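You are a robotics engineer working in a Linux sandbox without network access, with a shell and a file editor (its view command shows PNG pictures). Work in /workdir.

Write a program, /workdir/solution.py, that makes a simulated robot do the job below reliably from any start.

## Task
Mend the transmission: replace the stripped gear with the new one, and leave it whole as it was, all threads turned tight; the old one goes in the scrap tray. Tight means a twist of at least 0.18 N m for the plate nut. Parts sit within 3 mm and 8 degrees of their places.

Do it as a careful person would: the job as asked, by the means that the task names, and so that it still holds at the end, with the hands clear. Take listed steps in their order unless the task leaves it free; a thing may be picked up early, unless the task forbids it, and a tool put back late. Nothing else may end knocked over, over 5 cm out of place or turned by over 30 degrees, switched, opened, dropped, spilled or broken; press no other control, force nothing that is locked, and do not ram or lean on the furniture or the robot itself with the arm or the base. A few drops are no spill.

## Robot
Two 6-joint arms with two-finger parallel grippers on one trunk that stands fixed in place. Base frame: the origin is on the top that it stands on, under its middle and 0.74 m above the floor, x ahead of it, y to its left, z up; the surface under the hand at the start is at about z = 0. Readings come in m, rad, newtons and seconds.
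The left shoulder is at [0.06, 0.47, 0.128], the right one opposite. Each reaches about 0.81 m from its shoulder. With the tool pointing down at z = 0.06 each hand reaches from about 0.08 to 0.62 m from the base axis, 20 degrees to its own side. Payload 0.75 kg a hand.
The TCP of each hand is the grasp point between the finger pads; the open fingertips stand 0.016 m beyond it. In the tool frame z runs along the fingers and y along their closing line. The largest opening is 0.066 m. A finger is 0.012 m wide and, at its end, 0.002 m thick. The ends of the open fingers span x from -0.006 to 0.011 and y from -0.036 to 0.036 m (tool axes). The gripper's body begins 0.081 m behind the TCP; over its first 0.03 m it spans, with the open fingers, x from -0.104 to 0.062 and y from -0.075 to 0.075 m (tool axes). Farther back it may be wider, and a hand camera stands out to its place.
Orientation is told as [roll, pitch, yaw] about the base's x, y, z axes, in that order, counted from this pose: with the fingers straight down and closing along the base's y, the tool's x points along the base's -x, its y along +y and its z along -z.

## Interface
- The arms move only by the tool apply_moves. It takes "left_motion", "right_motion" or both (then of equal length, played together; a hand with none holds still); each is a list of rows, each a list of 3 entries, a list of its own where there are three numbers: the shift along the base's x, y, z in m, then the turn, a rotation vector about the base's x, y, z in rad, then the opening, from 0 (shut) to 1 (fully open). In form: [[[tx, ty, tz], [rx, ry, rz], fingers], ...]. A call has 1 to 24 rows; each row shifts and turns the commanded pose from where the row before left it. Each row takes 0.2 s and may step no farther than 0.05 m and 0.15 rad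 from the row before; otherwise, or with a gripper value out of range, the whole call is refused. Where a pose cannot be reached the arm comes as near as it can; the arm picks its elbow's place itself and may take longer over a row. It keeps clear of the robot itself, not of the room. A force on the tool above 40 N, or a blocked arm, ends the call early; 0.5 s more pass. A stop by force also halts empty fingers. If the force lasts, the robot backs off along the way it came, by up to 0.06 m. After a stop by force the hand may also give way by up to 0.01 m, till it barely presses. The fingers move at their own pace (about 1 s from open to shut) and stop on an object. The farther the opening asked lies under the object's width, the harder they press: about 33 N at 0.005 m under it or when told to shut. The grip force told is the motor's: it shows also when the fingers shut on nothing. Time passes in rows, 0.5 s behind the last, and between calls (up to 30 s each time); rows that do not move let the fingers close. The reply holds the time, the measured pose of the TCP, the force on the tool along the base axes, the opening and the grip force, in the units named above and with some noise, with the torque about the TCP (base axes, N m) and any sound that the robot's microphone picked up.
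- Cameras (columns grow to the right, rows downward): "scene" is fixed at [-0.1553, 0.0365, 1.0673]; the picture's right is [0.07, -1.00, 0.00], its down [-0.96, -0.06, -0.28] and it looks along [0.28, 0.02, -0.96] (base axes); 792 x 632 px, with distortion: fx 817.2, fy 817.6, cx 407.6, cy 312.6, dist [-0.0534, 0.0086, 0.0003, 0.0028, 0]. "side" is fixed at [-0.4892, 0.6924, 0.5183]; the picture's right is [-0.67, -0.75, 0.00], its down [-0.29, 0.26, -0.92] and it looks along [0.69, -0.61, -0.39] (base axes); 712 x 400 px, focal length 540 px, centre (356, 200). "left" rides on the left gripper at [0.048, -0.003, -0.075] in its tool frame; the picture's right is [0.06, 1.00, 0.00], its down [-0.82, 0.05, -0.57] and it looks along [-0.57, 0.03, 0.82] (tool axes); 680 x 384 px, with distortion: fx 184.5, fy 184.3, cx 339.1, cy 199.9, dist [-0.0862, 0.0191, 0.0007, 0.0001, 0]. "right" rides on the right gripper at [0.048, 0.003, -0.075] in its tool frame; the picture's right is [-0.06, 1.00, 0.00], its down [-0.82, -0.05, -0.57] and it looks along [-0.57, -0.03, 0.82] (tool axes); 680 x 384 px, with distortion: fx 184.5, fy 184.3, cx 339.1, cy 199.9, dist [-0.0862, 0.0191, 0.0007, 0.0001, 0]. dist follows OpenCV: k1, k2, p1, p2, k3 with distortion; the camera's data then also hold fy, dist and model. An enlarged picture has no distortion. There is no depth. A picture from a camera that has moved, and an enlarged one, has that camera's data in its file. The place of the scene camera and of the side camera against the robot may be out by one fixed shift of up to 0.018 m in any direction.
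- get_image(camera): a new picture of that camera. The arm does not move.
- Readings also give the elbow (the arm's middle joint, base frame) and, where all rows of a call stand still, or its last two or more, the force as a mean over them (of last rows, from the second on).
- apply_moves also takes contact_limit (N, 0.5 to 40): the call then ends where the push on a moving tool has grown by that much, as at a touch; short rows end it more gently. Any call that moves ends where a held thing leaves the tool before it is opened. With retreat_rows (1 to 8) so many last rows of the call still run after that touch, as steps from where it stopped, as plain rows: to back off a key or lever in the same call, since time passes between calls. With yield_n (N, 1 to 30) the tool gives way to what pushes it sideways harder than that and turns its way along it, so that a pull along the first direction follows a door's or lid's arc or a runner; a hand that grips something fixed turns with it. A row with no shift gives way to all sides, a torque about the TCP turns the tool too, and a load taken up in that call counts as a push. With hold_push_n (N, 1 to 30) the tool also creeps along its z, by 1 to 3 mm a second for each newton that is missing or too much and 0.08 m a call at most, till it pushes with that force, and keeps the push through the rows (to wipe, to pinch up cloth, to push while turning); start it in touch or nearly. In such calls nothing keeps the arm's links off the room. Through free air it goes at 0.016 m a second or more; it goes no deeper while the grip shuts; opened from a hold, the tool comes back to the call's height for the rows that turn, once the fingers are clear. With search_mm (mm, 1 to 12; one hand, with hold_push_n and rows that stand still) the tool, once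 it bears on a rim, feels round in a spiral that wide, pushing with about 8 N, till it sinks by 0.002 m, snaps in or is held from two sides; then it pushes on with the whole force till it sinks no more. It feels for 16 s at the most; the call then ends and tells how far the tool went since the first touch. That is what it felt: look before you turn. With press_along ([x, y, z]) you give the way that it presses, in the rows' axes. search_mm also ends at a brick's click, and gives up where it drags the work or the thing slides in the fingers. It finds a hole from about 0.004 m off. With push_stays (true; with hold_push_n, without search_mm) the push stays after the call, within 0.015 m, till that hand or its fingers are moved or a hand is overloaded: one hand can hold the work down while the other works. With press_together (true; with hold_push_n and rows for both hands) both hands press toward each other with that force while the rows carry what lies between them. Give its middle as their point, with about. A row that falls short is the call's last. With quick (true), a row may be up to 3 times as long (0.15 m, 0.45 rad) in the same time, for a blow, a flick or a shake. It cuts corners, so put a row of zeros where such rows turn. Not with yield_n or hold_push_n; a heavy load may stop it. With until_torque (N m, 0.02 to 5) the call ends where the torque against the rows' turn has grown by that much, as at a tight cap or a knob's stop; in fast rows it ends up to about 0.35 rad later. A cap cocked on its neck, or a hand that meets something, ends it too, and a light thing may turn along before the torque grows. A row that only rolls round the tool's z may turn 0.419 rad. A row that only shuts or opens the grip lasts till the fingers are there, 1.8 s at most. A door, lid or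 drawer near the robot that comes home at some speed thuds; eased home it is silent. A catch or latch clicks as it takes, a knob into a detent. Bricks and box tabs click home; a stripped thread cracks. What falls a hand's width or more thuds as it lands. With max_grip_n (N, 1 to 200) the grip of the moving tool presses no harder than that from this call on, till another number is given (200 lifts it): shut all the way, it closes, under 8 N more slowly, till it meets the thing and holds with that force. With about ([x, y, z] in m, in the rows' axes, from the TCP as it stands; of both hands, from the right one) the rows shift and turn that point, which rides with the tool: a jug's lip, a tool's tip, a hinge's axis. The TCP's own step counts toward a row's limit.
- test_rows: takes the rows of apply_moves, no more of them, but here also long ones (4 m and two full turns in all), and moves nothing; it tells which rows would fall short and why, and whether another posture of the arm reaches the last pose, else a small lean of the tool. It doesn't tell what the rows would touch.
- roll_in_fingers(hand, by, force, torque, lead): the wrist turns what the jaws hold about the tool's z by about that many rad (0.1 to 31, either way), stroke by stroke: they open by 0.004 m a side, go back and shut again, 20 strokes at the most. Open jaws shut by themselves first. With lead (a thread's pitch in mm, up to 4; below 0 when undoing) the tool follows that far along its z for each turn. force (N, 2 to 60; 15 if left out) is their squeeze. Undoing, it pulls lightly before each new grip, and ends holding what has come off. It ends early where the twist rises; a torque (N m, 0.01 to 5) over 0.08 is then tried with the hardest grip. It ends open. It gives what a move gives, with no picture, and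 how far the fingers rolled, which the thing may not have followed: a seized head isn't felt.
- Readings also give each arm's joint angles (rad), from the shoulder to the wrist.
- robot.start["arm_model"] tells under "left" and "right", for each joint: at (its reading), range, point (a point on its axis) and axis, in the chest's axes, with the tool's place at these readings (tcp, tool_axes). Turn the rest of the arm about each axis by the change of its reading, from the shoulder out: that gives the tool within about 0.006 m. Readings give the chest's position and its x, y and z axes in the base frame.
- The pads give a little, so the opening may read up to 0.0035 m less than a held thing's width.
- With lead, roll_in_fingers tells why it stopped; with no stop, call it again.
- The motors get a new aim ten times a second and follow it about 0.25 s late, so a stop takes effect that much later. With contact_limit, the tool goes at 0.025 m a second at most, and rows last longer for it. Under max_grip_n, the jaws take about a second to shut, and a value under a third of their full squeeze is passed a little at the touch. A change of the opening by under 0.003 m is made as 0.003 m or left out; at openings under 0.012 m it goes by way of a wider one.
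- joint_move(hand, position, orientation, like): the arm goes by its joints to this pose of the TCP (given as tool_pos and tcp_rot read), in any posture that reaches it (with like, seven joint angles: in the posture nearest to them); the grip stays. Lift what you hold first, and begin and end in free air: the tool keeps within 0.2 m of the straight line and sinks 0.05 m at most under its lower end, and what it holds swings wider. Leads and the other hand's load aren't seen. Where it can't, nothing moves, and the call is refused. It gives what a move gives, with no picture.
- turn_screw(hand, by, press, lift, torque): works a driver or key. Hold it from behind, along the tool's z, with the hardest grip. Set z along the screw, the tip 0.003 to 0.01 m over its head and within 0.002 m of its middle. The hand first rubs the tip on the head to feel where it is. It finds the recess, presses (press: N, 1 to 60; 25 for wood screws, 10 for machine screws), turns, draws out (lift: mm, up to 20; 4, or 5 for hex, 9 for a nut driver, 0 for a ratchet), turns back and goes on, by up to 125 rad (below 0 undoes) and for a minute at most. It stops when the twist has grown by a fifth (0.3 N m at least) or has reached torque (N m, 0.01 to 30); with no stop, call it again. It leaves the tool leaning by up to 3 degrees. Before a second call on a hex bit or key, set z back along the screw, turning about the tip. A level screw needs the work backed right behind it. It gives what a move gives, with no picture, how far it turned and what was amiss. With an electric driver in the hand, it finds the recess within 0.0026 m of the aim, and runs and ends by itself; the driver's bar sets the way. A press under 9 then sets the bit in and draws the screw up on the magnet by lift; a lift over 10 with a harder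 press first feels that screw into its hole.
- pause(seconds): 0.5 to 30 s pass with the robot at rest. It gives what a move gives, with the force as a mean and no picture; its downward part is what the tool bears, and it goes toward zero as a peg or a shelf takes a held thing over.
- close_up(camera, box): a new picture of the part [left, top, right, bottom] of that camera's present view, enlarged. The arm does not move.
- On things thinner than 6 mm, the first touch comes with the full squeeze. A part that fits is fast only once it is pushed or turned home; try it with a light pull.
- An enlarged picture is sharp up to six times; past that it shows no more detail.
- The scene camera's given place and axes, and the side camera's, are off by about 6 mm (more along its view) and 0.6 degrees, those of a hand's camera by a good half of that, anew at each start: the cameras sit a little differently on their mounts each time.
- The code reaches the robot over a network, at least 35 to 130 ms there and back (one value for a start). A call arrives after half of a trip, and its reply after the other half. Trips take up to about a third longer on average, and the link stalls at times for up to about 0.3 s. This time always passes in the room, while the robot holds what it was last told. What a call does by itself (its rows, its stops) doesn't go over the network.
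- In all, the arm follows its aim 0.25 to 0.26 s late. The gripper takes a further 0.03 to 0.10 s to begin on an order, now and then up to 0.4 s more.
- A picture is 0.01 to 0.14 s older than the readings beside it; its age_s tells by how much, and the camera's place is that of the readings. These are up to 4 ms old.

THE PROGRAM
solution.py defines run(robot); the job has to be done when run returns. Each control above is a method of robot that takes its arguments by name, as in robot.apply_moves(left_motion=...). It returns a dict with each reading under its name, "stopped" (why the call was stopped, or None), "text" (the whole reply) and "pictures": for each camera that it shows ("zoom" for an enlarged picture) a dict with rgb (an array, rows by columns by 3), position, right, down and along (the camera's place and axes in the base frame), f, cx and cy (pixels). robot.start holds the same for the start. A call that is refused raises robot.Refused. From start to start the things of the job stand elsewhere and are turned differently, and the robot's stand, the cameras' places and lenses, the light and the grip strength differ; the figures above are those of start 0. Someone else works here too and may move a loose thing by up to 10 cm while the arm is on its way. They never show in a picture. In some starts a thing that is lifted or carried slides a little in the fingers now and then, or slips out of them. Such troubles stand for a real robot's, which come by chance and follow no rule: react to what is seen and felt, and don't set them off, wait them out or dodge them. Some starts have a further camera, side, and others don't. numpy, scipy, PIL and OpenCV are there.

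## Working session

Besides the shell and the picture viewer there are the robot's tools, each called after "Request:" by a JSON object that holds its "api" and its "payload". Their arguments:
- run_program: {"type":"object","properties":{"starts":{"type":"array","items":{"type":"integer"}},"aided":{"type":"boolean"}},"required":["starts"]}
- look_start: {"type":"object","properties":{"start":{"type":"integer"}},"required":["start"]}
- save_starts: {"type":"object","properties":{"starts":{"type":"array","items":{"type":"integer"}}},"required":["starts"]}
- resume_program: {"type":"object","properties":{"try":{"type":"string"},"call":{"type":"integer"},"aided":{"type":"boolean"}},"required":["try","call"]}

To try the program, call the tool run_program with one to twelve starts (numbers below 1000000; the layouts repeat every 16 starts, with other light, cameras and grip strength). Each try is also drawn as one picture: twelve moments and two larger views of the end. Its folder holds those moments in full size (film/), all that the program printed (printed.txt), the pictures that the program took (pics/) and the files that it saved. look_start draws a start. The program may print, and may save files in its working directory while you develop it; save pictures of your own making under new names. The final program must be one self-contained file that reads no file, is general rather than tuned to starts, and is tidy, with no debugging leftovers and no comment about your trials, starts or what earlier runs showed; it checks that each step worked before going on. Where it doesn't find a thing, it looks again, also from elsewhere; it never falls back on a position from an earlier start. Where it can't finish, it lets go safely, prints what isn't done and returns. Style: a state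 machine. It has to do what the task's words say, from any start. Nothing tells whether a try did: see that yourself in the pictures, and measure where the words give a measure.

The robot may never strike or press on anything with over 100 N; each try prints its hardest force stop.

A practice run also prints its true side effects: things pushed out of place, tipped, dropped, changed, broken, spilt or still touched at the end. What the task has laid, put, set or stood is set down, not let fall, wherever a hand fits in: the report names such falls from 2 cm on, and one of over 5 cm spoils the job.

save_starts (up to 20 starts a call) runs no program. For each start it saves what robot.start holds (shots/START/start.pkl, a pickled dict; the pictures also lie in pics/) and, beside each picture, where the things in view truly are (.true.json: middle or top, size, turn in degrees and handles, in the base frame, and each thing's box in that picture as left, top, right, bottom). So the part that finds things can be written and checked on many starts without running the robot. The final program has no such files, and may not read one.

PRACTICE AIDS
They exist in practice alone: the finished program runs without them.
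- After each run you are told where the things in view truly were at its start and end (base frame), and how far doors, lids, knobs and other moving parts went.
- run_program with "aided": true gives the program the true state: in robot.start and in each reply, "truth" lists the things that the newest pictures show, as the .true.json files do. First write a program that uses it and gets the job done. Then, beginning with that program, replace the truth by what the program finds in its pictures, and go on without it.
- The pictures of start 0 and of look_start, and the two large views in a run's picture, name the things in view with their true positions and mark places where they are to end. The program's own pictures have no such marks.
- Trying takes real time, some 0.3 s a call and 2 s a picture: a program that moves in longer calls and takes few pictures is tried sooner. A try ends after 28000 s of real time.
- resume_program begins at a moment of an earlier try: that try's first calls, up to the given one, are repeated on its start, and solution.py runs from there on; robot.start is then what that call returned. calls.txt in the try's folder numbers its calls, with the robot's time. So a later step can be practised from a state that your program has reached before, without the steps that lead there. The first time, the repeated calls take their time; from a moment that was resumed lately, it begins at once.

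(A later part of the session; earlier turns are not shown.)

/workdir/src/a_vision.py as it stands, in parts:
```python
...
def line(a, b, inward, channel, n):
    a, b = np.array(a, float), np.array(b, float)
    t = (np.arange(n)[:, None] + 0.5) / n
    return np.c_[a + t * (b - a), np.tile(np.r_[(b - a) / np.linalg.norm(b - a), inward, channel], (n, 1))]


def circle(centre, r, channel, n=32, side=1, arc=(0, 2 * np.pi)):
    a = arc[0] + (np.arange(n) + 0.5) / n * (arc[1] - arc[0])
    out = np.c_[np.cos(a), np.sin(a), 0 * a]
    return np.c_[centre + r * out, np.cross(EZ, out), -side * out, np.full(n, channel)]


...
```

```bash
cd /workdir; cat > src/plot.py <<'E'
import numpy as np,cv2
COL=[(200,0,0),(0,140,0),(0,0,220),(180,120,0),(150,0,150),(0,150,150),(90,90,90)]
def panel(series,title='',size=(450,300),lim=None,dots=True):
    im=np.full((size[1],size[0],3),255,np.uint8)
    X=np.concatenate([np.asarray(s[0],float) for s in series]);Y=np.concatenate([np.asarray(s[1],float) for s in series])
    x0,x1,y0,y1=lim or (np.nanmin(X),np.nanmax(X),np.nanmin(Y),np.nanmax(Y))
    x1+=1e-9;y1+=1e-9
    f=lambda x,y:(int(45+(x-x0)/(x1-x0)*(size[0]-55)),int(size[1]-22-(y-y0)/(y1-y0)*(size[1]-42)))
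    for a,b,ax in((x0,x1,0),(y0,y1,1)):
        st=10**np.floor(np.log10((b-a)/2));st*=1 if (b-a)/st<10 else 2
        for t in np.arange(np.ceil(a/st)*st,b,st):
            p,q=(f(t,y0),f(t,y1)) if ax==0 else (f(x0,t),f(x1,t));cv2.line(im,p,q,(150,150,150) if abs(t)<1e-9 else (225,225,225))
            cv2.putText(im,'%g'%round(t,6),(p[0]-10,p[1]+15) if ax==0 else (2,p[1]+4),0,.35,(0,0,0))
    for k,s in enumerate(series):
        P=[f(x,y) for x,y in zip(*s[:2]) if np.isfinite(y)]
        if len(s)<3:
            for p,q in zip(P,P[1:]): cv2.line(im,p,q,COL[k%7],1,cv2.LINE_AA)
        if dots:
            for p in P: cv2.circle(im,p,2,COL[k%7],-1)
    cv2.putText(im,title,(50,13),0,.45,(0,0,0));return im
def grid(ims,cols,out):
    ims=ims+[np.full_like(ims[0],255)]*(-len(ims)%cols)
    cv2.imwrite(out,np.vstack([np.hstack(ims[i:i+cols]) for i in range(0,len(ims),cols)])[...,::-1])
E
python3 - <<'E'
import pickle,sys,numpy as np;sys.path.insert(0,'src')
from plot import *
np.set_printoptions(suppress=True,precision=2,linewidth=200)
ims=[]
logs=[l for s in(1,2) for l in pickle.load(open(f'runs/007_start{s}/log.pkl','rb'))]
for side in(0,1):
  for j in range(6):
    ser=[]
    for l in logs[side::2]:
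        t=[x for x in l if x['tag']=='tri'];q0=t[-1]['qc'][j]
        ser.append(([np.degrees(x['qc'][j]-q0) for x in t],[np.degrees(x['qc'][j]-x['q'][j]) for x in t]))
    ims.append(panel(ser,f'side {side} joint {j} lag vs cmd',(600,300)))
grid(ims,3,'pics/p.png')
for l in logs[:2]:
    print()
    for x in l:
        if x['tag'] not in('tri',): print(x['tag'].ljust(11),np.degrees(x['qc']-x['q']),(x['C'][:3,3]-x['T'][:3,3])*1e3,x['F'],x['M'],np.abs(x['q']-x['qr']).max().round(4))
E
```

```text
go          [ 0.42 -0.99  0.65 -1.06 -1.1  -0.12] [0.7 0.1 3.5] [1.3, -8.3, 3.4] [0.17, 0.07, -0.01] 0.0016
pause       [ 0.39  0.11  0.14 -0.81 -0.83  0.55] [ 0.6 -2.5 -1.5] [-1.7, 5.8, -2.3] [-0.14, -0.06, -0.01] 0.0007
pause       [ 0.37  0.03  0.3  -0.81 -0.91  0.53] [ 0.7 -2.1 -1.8] [-1.0, 2.7, -2.0] [-0.11, -0.05, 0.0] 0.0012
up1         [ 0.38  0.32 -0.41 -0.65 -0.54  0.44] [ 0.22 -3.71 -0.39] [-0.9, 6.8, -4.1] [-0.16, -0.07, 0.04] 0.0017
down1       [ 0.49 -0.99  0.75 -1.44 -1.28  0.33] [ 1.6 -0.   3. ] [1.8, -7.9, 3.4] [0.13, 0.11, 0.03] 0.0011
up2         [ 0.5   0.57 -0.64 -0.68 -0.37  0.34] [-0.38 -4.41 -0.89] [-0.9, 7.4, -4.1] [-0.2, -0.12, 0.0] 0.002
down2       [ 0.44 -0.85  0.5  -1.35 -1.04  0.29] [ 1.7 -0.2  3.3] [1.5, -8.1, 2.8] [0.16, 0.08, 0.01] 0.0014
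up4         [ 0.56  0.34 -0.52 -0.74 -0.53  0.61] [-0.58 -4.21  0.01] [-1.1, 6.8, -3.5] [-0.19, -0.1, -0.01] 0.0014
down4       [ 0.41 -0.85  0.38 -1.36 -0.87  0.27] [ 1.9 -0.   3.9] [0.9, -7.9, 3.4] [0.2, 0.1, -0.01] 0.0008
up8         [ 0.6   0.36 -0.53 -0.82 -0.43  0.43] [-0.68 -3.91 -0.09] [-2.1, 7.0, -3.7] [-0.16, -0.07, 0.0] 0.0016
down8       [ 0.29 -1.14  0.85 -1.33 -1.22  0.15] [2.4 1.  3.5] [1.5, -6.1, 1.3] [0.13, 0.06, 0.0] 0.0027
up16        [ 0.32  0.41 -0.38 -0.8  -0.49  0.15] [ 1.12 -3.41 -1.19] [-0.4, 6.1, -4.5] [-0.18, -0.01, -0.04] 0.0011
down16      [ 0.27 -1.03  0.9  -1.22 -1.35  0.12] [2.3 0.5 2.5] [0.3, -5.7, 1.5] [0.11, 0.08, 0.02] 0.0019
off         [ 0.52  0.29 -0.35 -0.74 -0.65  0.57] [-0.38 -3.91 -0.49] [-1.6, 7.1, -3.7] [-0.19, -0.08, -0.01] 0.0009
dither6     [ 0.59 -0.88  0.43 -1.12 -0.9   0.57] [-0.2 -0.3  3.9] [1.1, -5.5, 1.2] [0.09, 0.06, 0.0] 0.0021
off         [ 0.56  0.38 -0.4  -0.78 -0.46  0.5 ] [-0.58 -3.61 -0.89] [-1.5, 6.6, -4.0] [-0.19, -0.08, 0.01] 0.0016
slowdither  [ 0.45 -0.19  0.03 -1.04 -0.76  0.43] [ 0.9 -2.1  1.1] [-1.2, 1.0, -1.6] [-0.05, 0.0, 0.02] 0.0019
off         [ 0.59  0.41 -0.48 -0.83 -0.43  0.65] [-0.58 -3.81 -0.69] [-1.6, 7.2, -4.8] [-0.16, -0.08, 0.0] 0.001
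dither12    [ 0.49 -0.48  0.01 -1.08 -0.8   0.47] [ 0.7 -1.9  3.3] [0.3, -2.3, -0.6] [0.21, 0.01, -0.02] 0.0027
off         [ 0.63  0.36 -0.4  -0.94 -0.48  0.67] [-0.48 -3.61 -0.79] [-1.1, 7.4, -3.7] [-0.21, -0.07, 0.0] 0.0019
slowdither  [ 0.45 -0.44  0.19 -1.01 -0.79  0.55] [ 0.6 -1.3  2. ] [0.5, 0.6, -0.4] [-0.04, -0.04, 0.01] 0.0015
off         [ 0.4  -1.07  0.8  -1.34 -1.33  0.37] [1.84 0.17 3.6 ] [2.2, -7.3, 3.0] [0.18, 0.07, -0.01] 0.0017
dither6     [ 0.39  0.09  0.1  -1.09 -0.83  0.43] [ 1.6 -2.4 -1.2] [-1.2, 3.1, -1.6] [-0.09, -0.01, 0.01] 0.0007
off         [ 0.28 -0.97  0.58 -1.22 -1.19  0.25] [ 2.34 -0.13  4.  ] [1.8, -7.7, 2.2] [0.16, 0.11, 0.04] 0.0015
slowdither  [ 0.33 -0.03 -0.   -1.08 -0.66  0.43] [ 1.9 -1.9  0.2] [0.0, -1.9, 1.2] [0.22, -0.02, 0.0] 0.0025
off         [ 0.3  -0.99  0.84 -1.31 -1.32  0.55] [2.44 0.37 2.8 ] [1.1, -8.7, 2.8] [0.15, 0.13, 0.02] 0.0012
dither12    [ 0.36  0.12  0.02 -1.18 -0.92  0.46] [ 2.2 -2.9 -1. ] [-0.7, 3.3, -2.0] [-0.1, -0.02, 0.01] 0.0021
off         [ 0.32 -1.26  0.96 -1.36 -1.41  0.69] [2.34 0.87 4.1 ] [1.8, -8.0, 2.3] [0.21, 0.07, 0.04] 0.0013
slowdither  [ 0.35 -0.36  0.15 -1.01 -0.82  0.45] [ 1.4 -1.5  1.7] [1.0, -0.9, -0.4] [0.05, -0.06, -0.01] 0.0011
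go          [ 0.96 -0.2   1.28 -1.04 -1.17  0.98] [-0.2  0.2 -5.9] [0.5, -3.2, 2.7] [-0.19, -0.08, 0.04] 0.0028

go          [ 1.17 -0.66  1.33 -0.78 -1.47  0.7 ] [-1.9  0.  -4.4] [1.6, 2.6, 2.1] [-0.2, 0.09, 0.0] 0.0021
go          [ 0.34  0.37 -0.93 -0.72 -0.07  0.1 ] [-0.1  3.1  1.5] [-1.5, -9.8, -3.0] [0.15, -0.02, -0.02] 0.0022
pause       [ 0.53 -0.12  0.22 -0.89 -0.82  0.13] [-1.3  2.4 -0.1] [-0.7, -7.1, -2.5] [0.13, -0.06, 0.01] 0.0013
pause       [ 0.51 -0.17  0.26 -0.89 -0.82  0.11] [-1.2  2.2  0.1] [-0.6, -6.8, -2.5] [0.11, -0.06, 0.0] 0.0028
up1         [ 0.2   0.65 -1.25 -0.5   0.22  0.21] [0.36 3.03 0.37] [-1.6, -10.4, -3.9] [0.18, -0.15, -0.01] 0.0021
down1       [ 0.44 -0.86  0.28 -1.24 -0.84  0.2 ] [0.5 1.1 6.2] [0.5, 3.0, 1.7] [-0.13, 0.12, 0.0] 0.0008
up2         [ 0.36  0.2  -0.6  -0.48 -0.08  0.24] [-1.24  2.13  1.17] [-1.8, -10.5, -3.5] [0.19, -0.1, -0.05] 0.0015
down2       [ 0.56 -1.41 -0.05 -1.43 -0.63 -0.01] [-0.   0.7 12.7] [1.7, 12.9, 3.0] [-0.19, 0.1, 0.0] 0.0009
up4         [ 0.51  0.09 -0.44 -0.82 -0.26  0.47] [-1.44  2.23  1.17] [-1.9, -8.5, -4.7] [0.17, -0.08, 0.01] 0.0007
down4       [ 0.36 -1.36 -0.06 -1.21 -0.57  0.01] [ 1.   0.4 12.4] [1.5, 12.4, 2.8] [-0.14, 0.08, 0.02] 0.0013
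up8         [ 0.43  0.   -0.77 -0.55 -0.13  0.18] [-1.64  2.53  3.67] [-0.6, -6.9, -3.1] [0.23, -0.08, -0.01] 0.003
down8       [ 0.35 -1.25  0.19 -1.44 -0.96 -0.05] [ 2.   1.1 10.1] [1.0, 10.3, 2.9] [-0.1, 0.06, 0.02] 0.0014
up16        [ 0.38  0.16 -0.6  -0.7  -0.14  0.5 ] [-0.74  2.23  1.47] [-0.8, -9.5, -3.1] [0.16, -0.06, 0.0] 0.0012
down16      [ 0.22 -1.36  0.48 -1.17 -1.04 -0.13] [2.1 0.5 9.6] [1.6, 9.7, 2.8] [-0.16, 0.09, 0.04] 0.0031
off         [ 0.4   0.27 -0.49 -0.49 -0.21  0.27] [-1.54  2.43 -0.03] [-1.7, -10.3, -2.7] [0.16, -0.1, 0.01] 0.0031
dither6     [ 0.46 -1.19 -0.11 -1.02 -0.72  0.26] [-0.4  1.5 11.1] [0.9, 5.1, -0.5] [0.12, -0.06, 0.02] 0.001
off         [ 0.32  0.13 -0.63 -0.57 -0.28  0.23] [-0.54  2.73  1.87] [-1.2, -9.2, -3.6] [0.16, -0.11, -0.01] 0.0024
slowdither  [ 0.3  -0.7   0.47 -0.79 -1.11 -0.08] [0.3 1.8 3.8] [0.8, -1.7, -1.0] [-0.08, -0.03, 0.0] 0.0027
off         [ 0.35  0.11 -0.27 -0.53 -0.41  0.38] [-1.04  2.33  0.17] [-1.6, -10.1, -3.5] [0.17, -0.09, -0.01] 0.0016
dither12    [ 0.34 -1.22 -0.06 -0.93 -0.6   0.16] [ 0.3  0.8 11.2] [-1.2, -0.4, -3.0] [0.18, -0.06, -0.01] 0.0007
off         [ 0.37  0.05  0.1  -0.6  -0.66  0.36] [-0.94  2.23 -1.13] [-1.1, -11.3, -2.8] [0.15, -0.09, 0.01] 0.0031
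slowdither  [ 0.43 -1.05 -0.29 -1.04 -0.57  0.11] [-0.   1.5 10.8] [0.9, 2.4, -1.3] [0.11, 0.02, 0.0] 0.0015
off         [ 0.38 -1.34  0.48 -1.15 -0.97  0.09] [0.61 0.46 9.76] [1.9, 11.6, 2.9] [-0.13, 0.09, -0.04] 0.0015
dither6     [ 0.46 -0.35  0.81 -0.84 -1.11  0.3 ] [-1.   1.6 -1. ] [-0.1, -1.9, -0.7] [0.04, -0.06, -0.01] 0.0024
off         [ 0.58 -1.88  1.33 -1.07 -1.6   0.21] [-1.49  0.26 10.26] [2.0, 13.1, 2.5] [-0.14, 0.09, 0.01] 0.0017
slowdither  [ 0.38 -0.95  0.69 -0.9  -1.1   0.21] [-0.2  1.   4.9] [0.0, 5.2, 1.6] [-0.19, 0.04, 0.01] 0.0009
off         [ 0.34 -1.63  0.81 -1.21 -1.26  0.04] [ 1.21  0.16 10.66] [2.8, 12.3, 2.8] [-0.17, 0.1, -0.01] 0.0016
dither12    [ 0.38 -0.18  0.1  -0.97 -0.89 -0.03] [0.3 2.6 1. ] [-2.2, -7.8, -3.2] [0.14, -0.07, -0.04] 0.0027
off         [ 0.17 -1.42  0.26 -1.1  -0.9   0.17] [ 2.41  0.36 11.56] [1.3, 10.8, 2.6] [-0.15, 0.09, 0.01] 0.0018
slowdither  [ 0.41 -0.69  0.42 -0.92 -0.99  0.12] [-0.3  1.6  3.9] [1.3, 5.0, 2.7] [-0.18, 0.04, 0.0] 0.0041
```

View /workdir/pics/p.png

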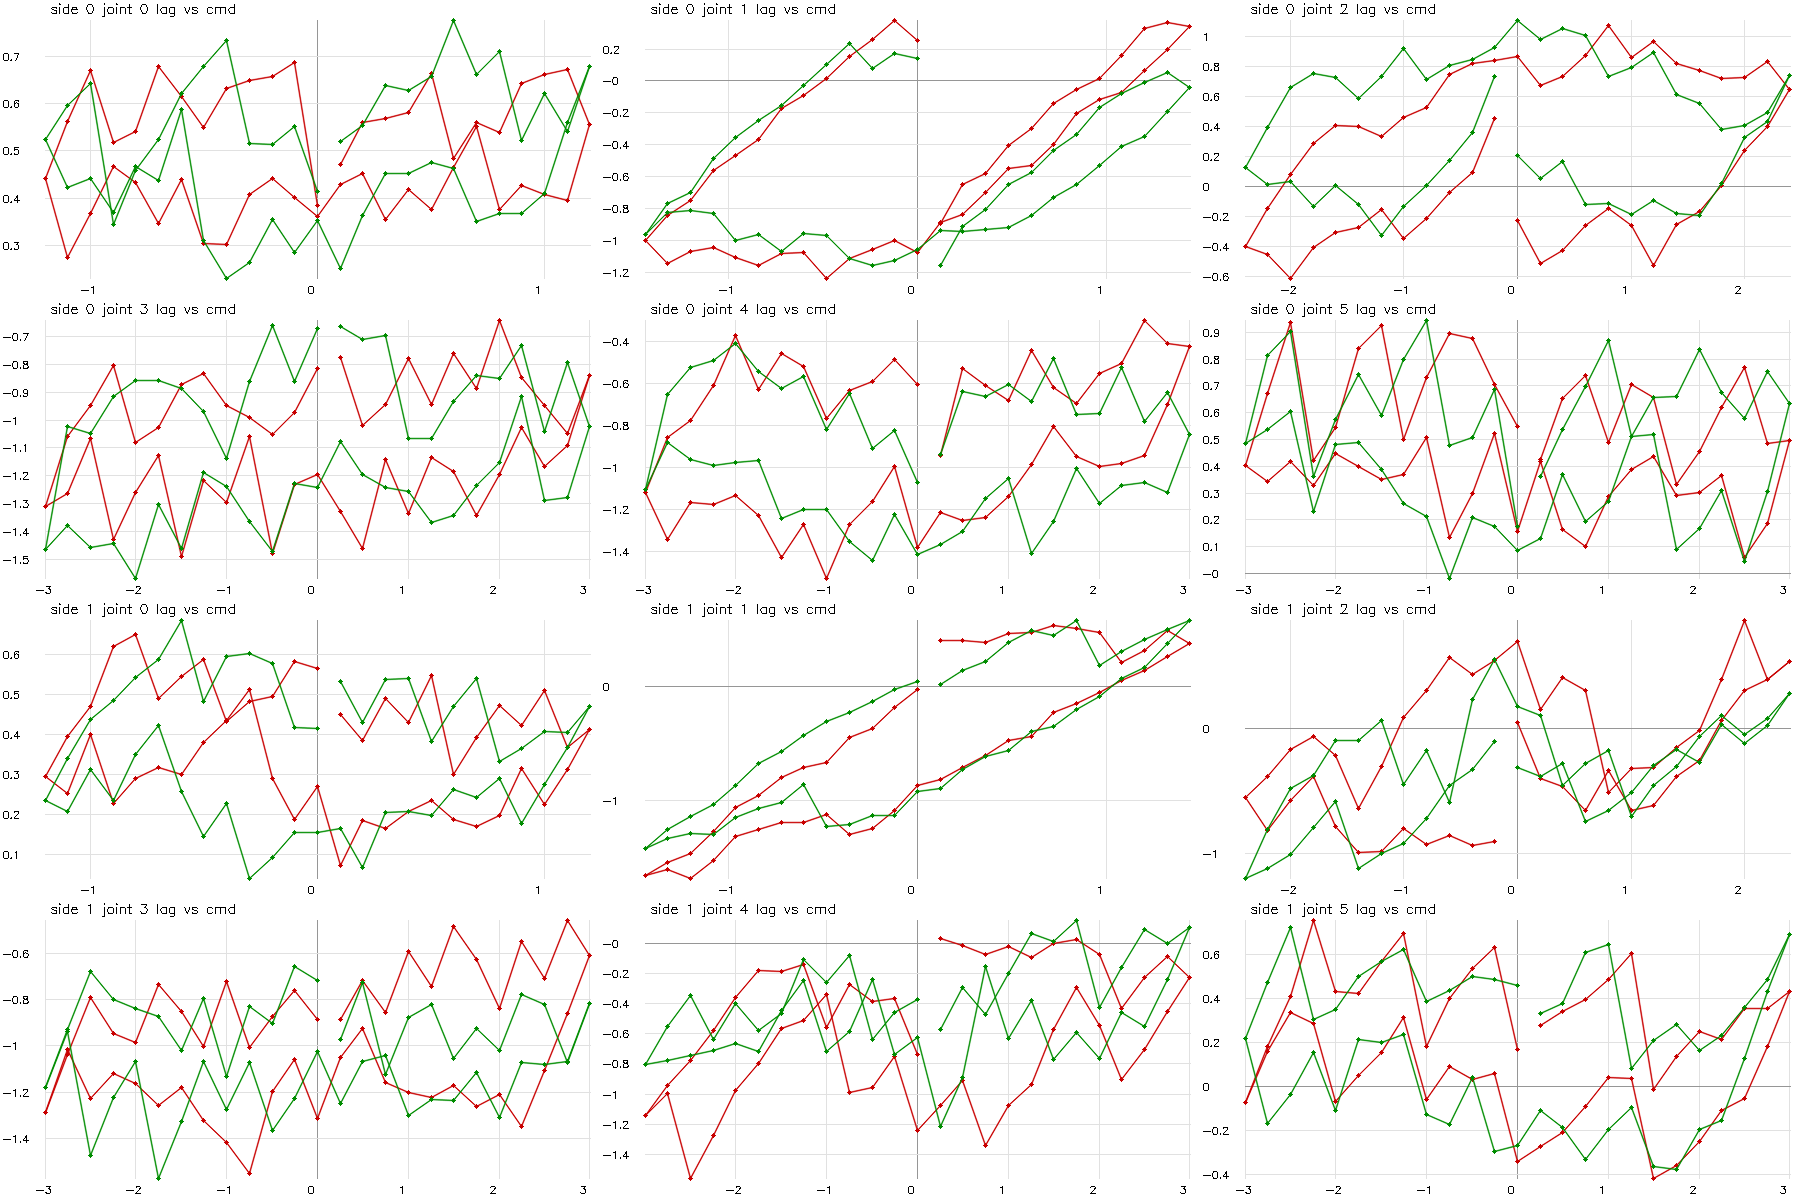

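```bash
cd /workdir; cat runs/005_start1/pics/025_zoom.json; python3 - <<'E'
import pickle,sys,numpy as np;sys.path.insert(0,'src')
from plot import *
np.set_printoptions(suppress=True,precision=3,linewidth=200)
ims=[]
logs=[l for s in(1,2) for l in pickle.load(open(f'runs/007_start{s}/log.pkl','rb'))]
for side in(0,1):
  for j in range(6):
    ser=[]
    for l in logs[side::2]:
        t=[x for x in l if x['tag']=='tri'];q0=t[-1]['qc'][j]
        ser.append(([np.degrees(x['qc'][j]-q0) for x in t],[np.degrees(x['qr'][j]-q0) for x in t]))
    ims.append(panel(ser,f'side {side} joint {j} q vs cmd',(600,300)))
grid(ims,3,'pics/p.png')
for l in logs:
    l=[x for x in l if x['tag']!='go']
    print('q-qr',np.degrees(np.mean([x['q']-x['qr'] for x in l],0)),np.degrees(np.std([x['q']-x['qr'] for x in l],0)))
    tau=np.array([x['J'].T@np.r_[x['C'][:3,:3].T@x['M'],x['C'][:3,:3].T@x['F']] for x in l]);lag=np.array([x['qc']-x['qr'] for x in l])
    for j in range(6):
        p=np.polyfit(lag[:,j],tau[:,j],1);print(j,'kp',p[0].round(1),'centre',np.degrees(-p[1]/p[0]).round(2),'res',np.std(tau[:,j]-np.polyval(p,lag[:,j])).round(3),'range',tau[:,j].min().round(2),tau[:,j].max().round(2),np.degrees(lag[:,j].min()).round(2),np.degrees(lag[:,j].max()).round(2))
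E
```

```text
{"position": [0.1277, -0.008, 0.2252], "right": [-0.9885, 0.1468, 0.0381], "down": [0.1395, 0.7812, 0.6085], "along": [0.0596, 0.6068, -0.7926], "f": 596.5, "cx": 336.9, "cy": 340.8, "age_s": 0.049}q-qr [-0.003  0.018 -0.011  0.009 -0.009 -0.018] [0.04  0.051 0.064 0.05  0.06  0.051]
0 kp -15.6 centre 0.47 res 0.197 range -0.35 0.56 0.26 0.71
1 kp 33.8 centre -0.78 res 0.372 range -0.66 1.26 -1.22 0.51
2 kp -194.1 centre 0.14 res 0.697 range -2.64 2.63 -0.6 1.05
3 kp -11.0 centre -1.16 res 0.112 range -0.27 0.34 -1.51 -0.62
4 kp 148.0 centre -0.78 res 0.62 range -1.63 1.26 -1.56 -0.36
5 kp -1.0 centre 0.64 res 0.022 range -0.06 0.05 0.03 0.91
q-qr [-0.002 -0.008 -0.004 -0.003 -0.003  0.002] [0.038 0.066 0.105 0.048 0.085 0.047]
0 kp -17.6 centre 0.5 res 0.237 range -0.54 0.69 0.1 0.64
1 kp 21.4 centre -1.41 res 0.616 range -1.2 1.59 -1.85 0.66
2 kp -95.4 centre -0.05 res 1.476 range -2.8 2.52 -1.17 1.23
3 kp -14.0 centre -0.96 res 0.101 range -0.27 0.34 -1.5 -0.47
4 kp 102.8 centre -0.58 res 1.301 range -2.51 2.09 -1.52 0.14
5 kp 1.1 centre 0.18 res 0.02 range -0.05 0.05 -0.42 0.7
q-qr [ 0.003  0.004 -0.03   0.014  0.014  0.01 ] [0.044 0.051 0.05  0.048 0.056 0.052]
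0 kp -6.6 centre 0.93 res 0.211 range -0.58 0.52 0.1 0.81
1 kp 26.0 centre -0.98 res 0.366 range -0.65 1.13 -1.24 0.72
2 kp -181.7 centre 0.24 res 0.985 range -2.47 2.46 -1.01 1.11
3 kp -14.6 centre -1.0 res 0.112 range -0.38 0.3 -1.49 -0.61
4 kp 112.8 centre -0.76 res 0.84 range -1.55 1.33 -1.46 -0.23
5 kp -1.0 centre 0.52 res 0.019 range -0.05 0.04 -0.01 0.95
q-qr [ 0.003  0.002 -0.007  0.002  0.006 -0.012] [0.035 0.056 0.093 0.049 0.069 0.048]
0 kp -15.7 centre 0.37 res 0.284 range -0.57 0.6 -0.0 0.71
1 kp 35.4 centre -0.81 res 0.713 range -1.28 1.87 -1.58 0.84
2 kp -108.6 centre -0.29 res 1.603 range -3.11 2.97 -1.83 1.15
3 kp -12.1 centre -1.07 res 0.116 range -0.28 0.25 -1.58 -0.62
4 kp 95.2 centre -0.39 res 1.397 range -2.74 2.14 -1.69 0.58
5 kp 0.3 centre -0.65 res 0.018 range -0.05 0.04 -0.43 0.68
```

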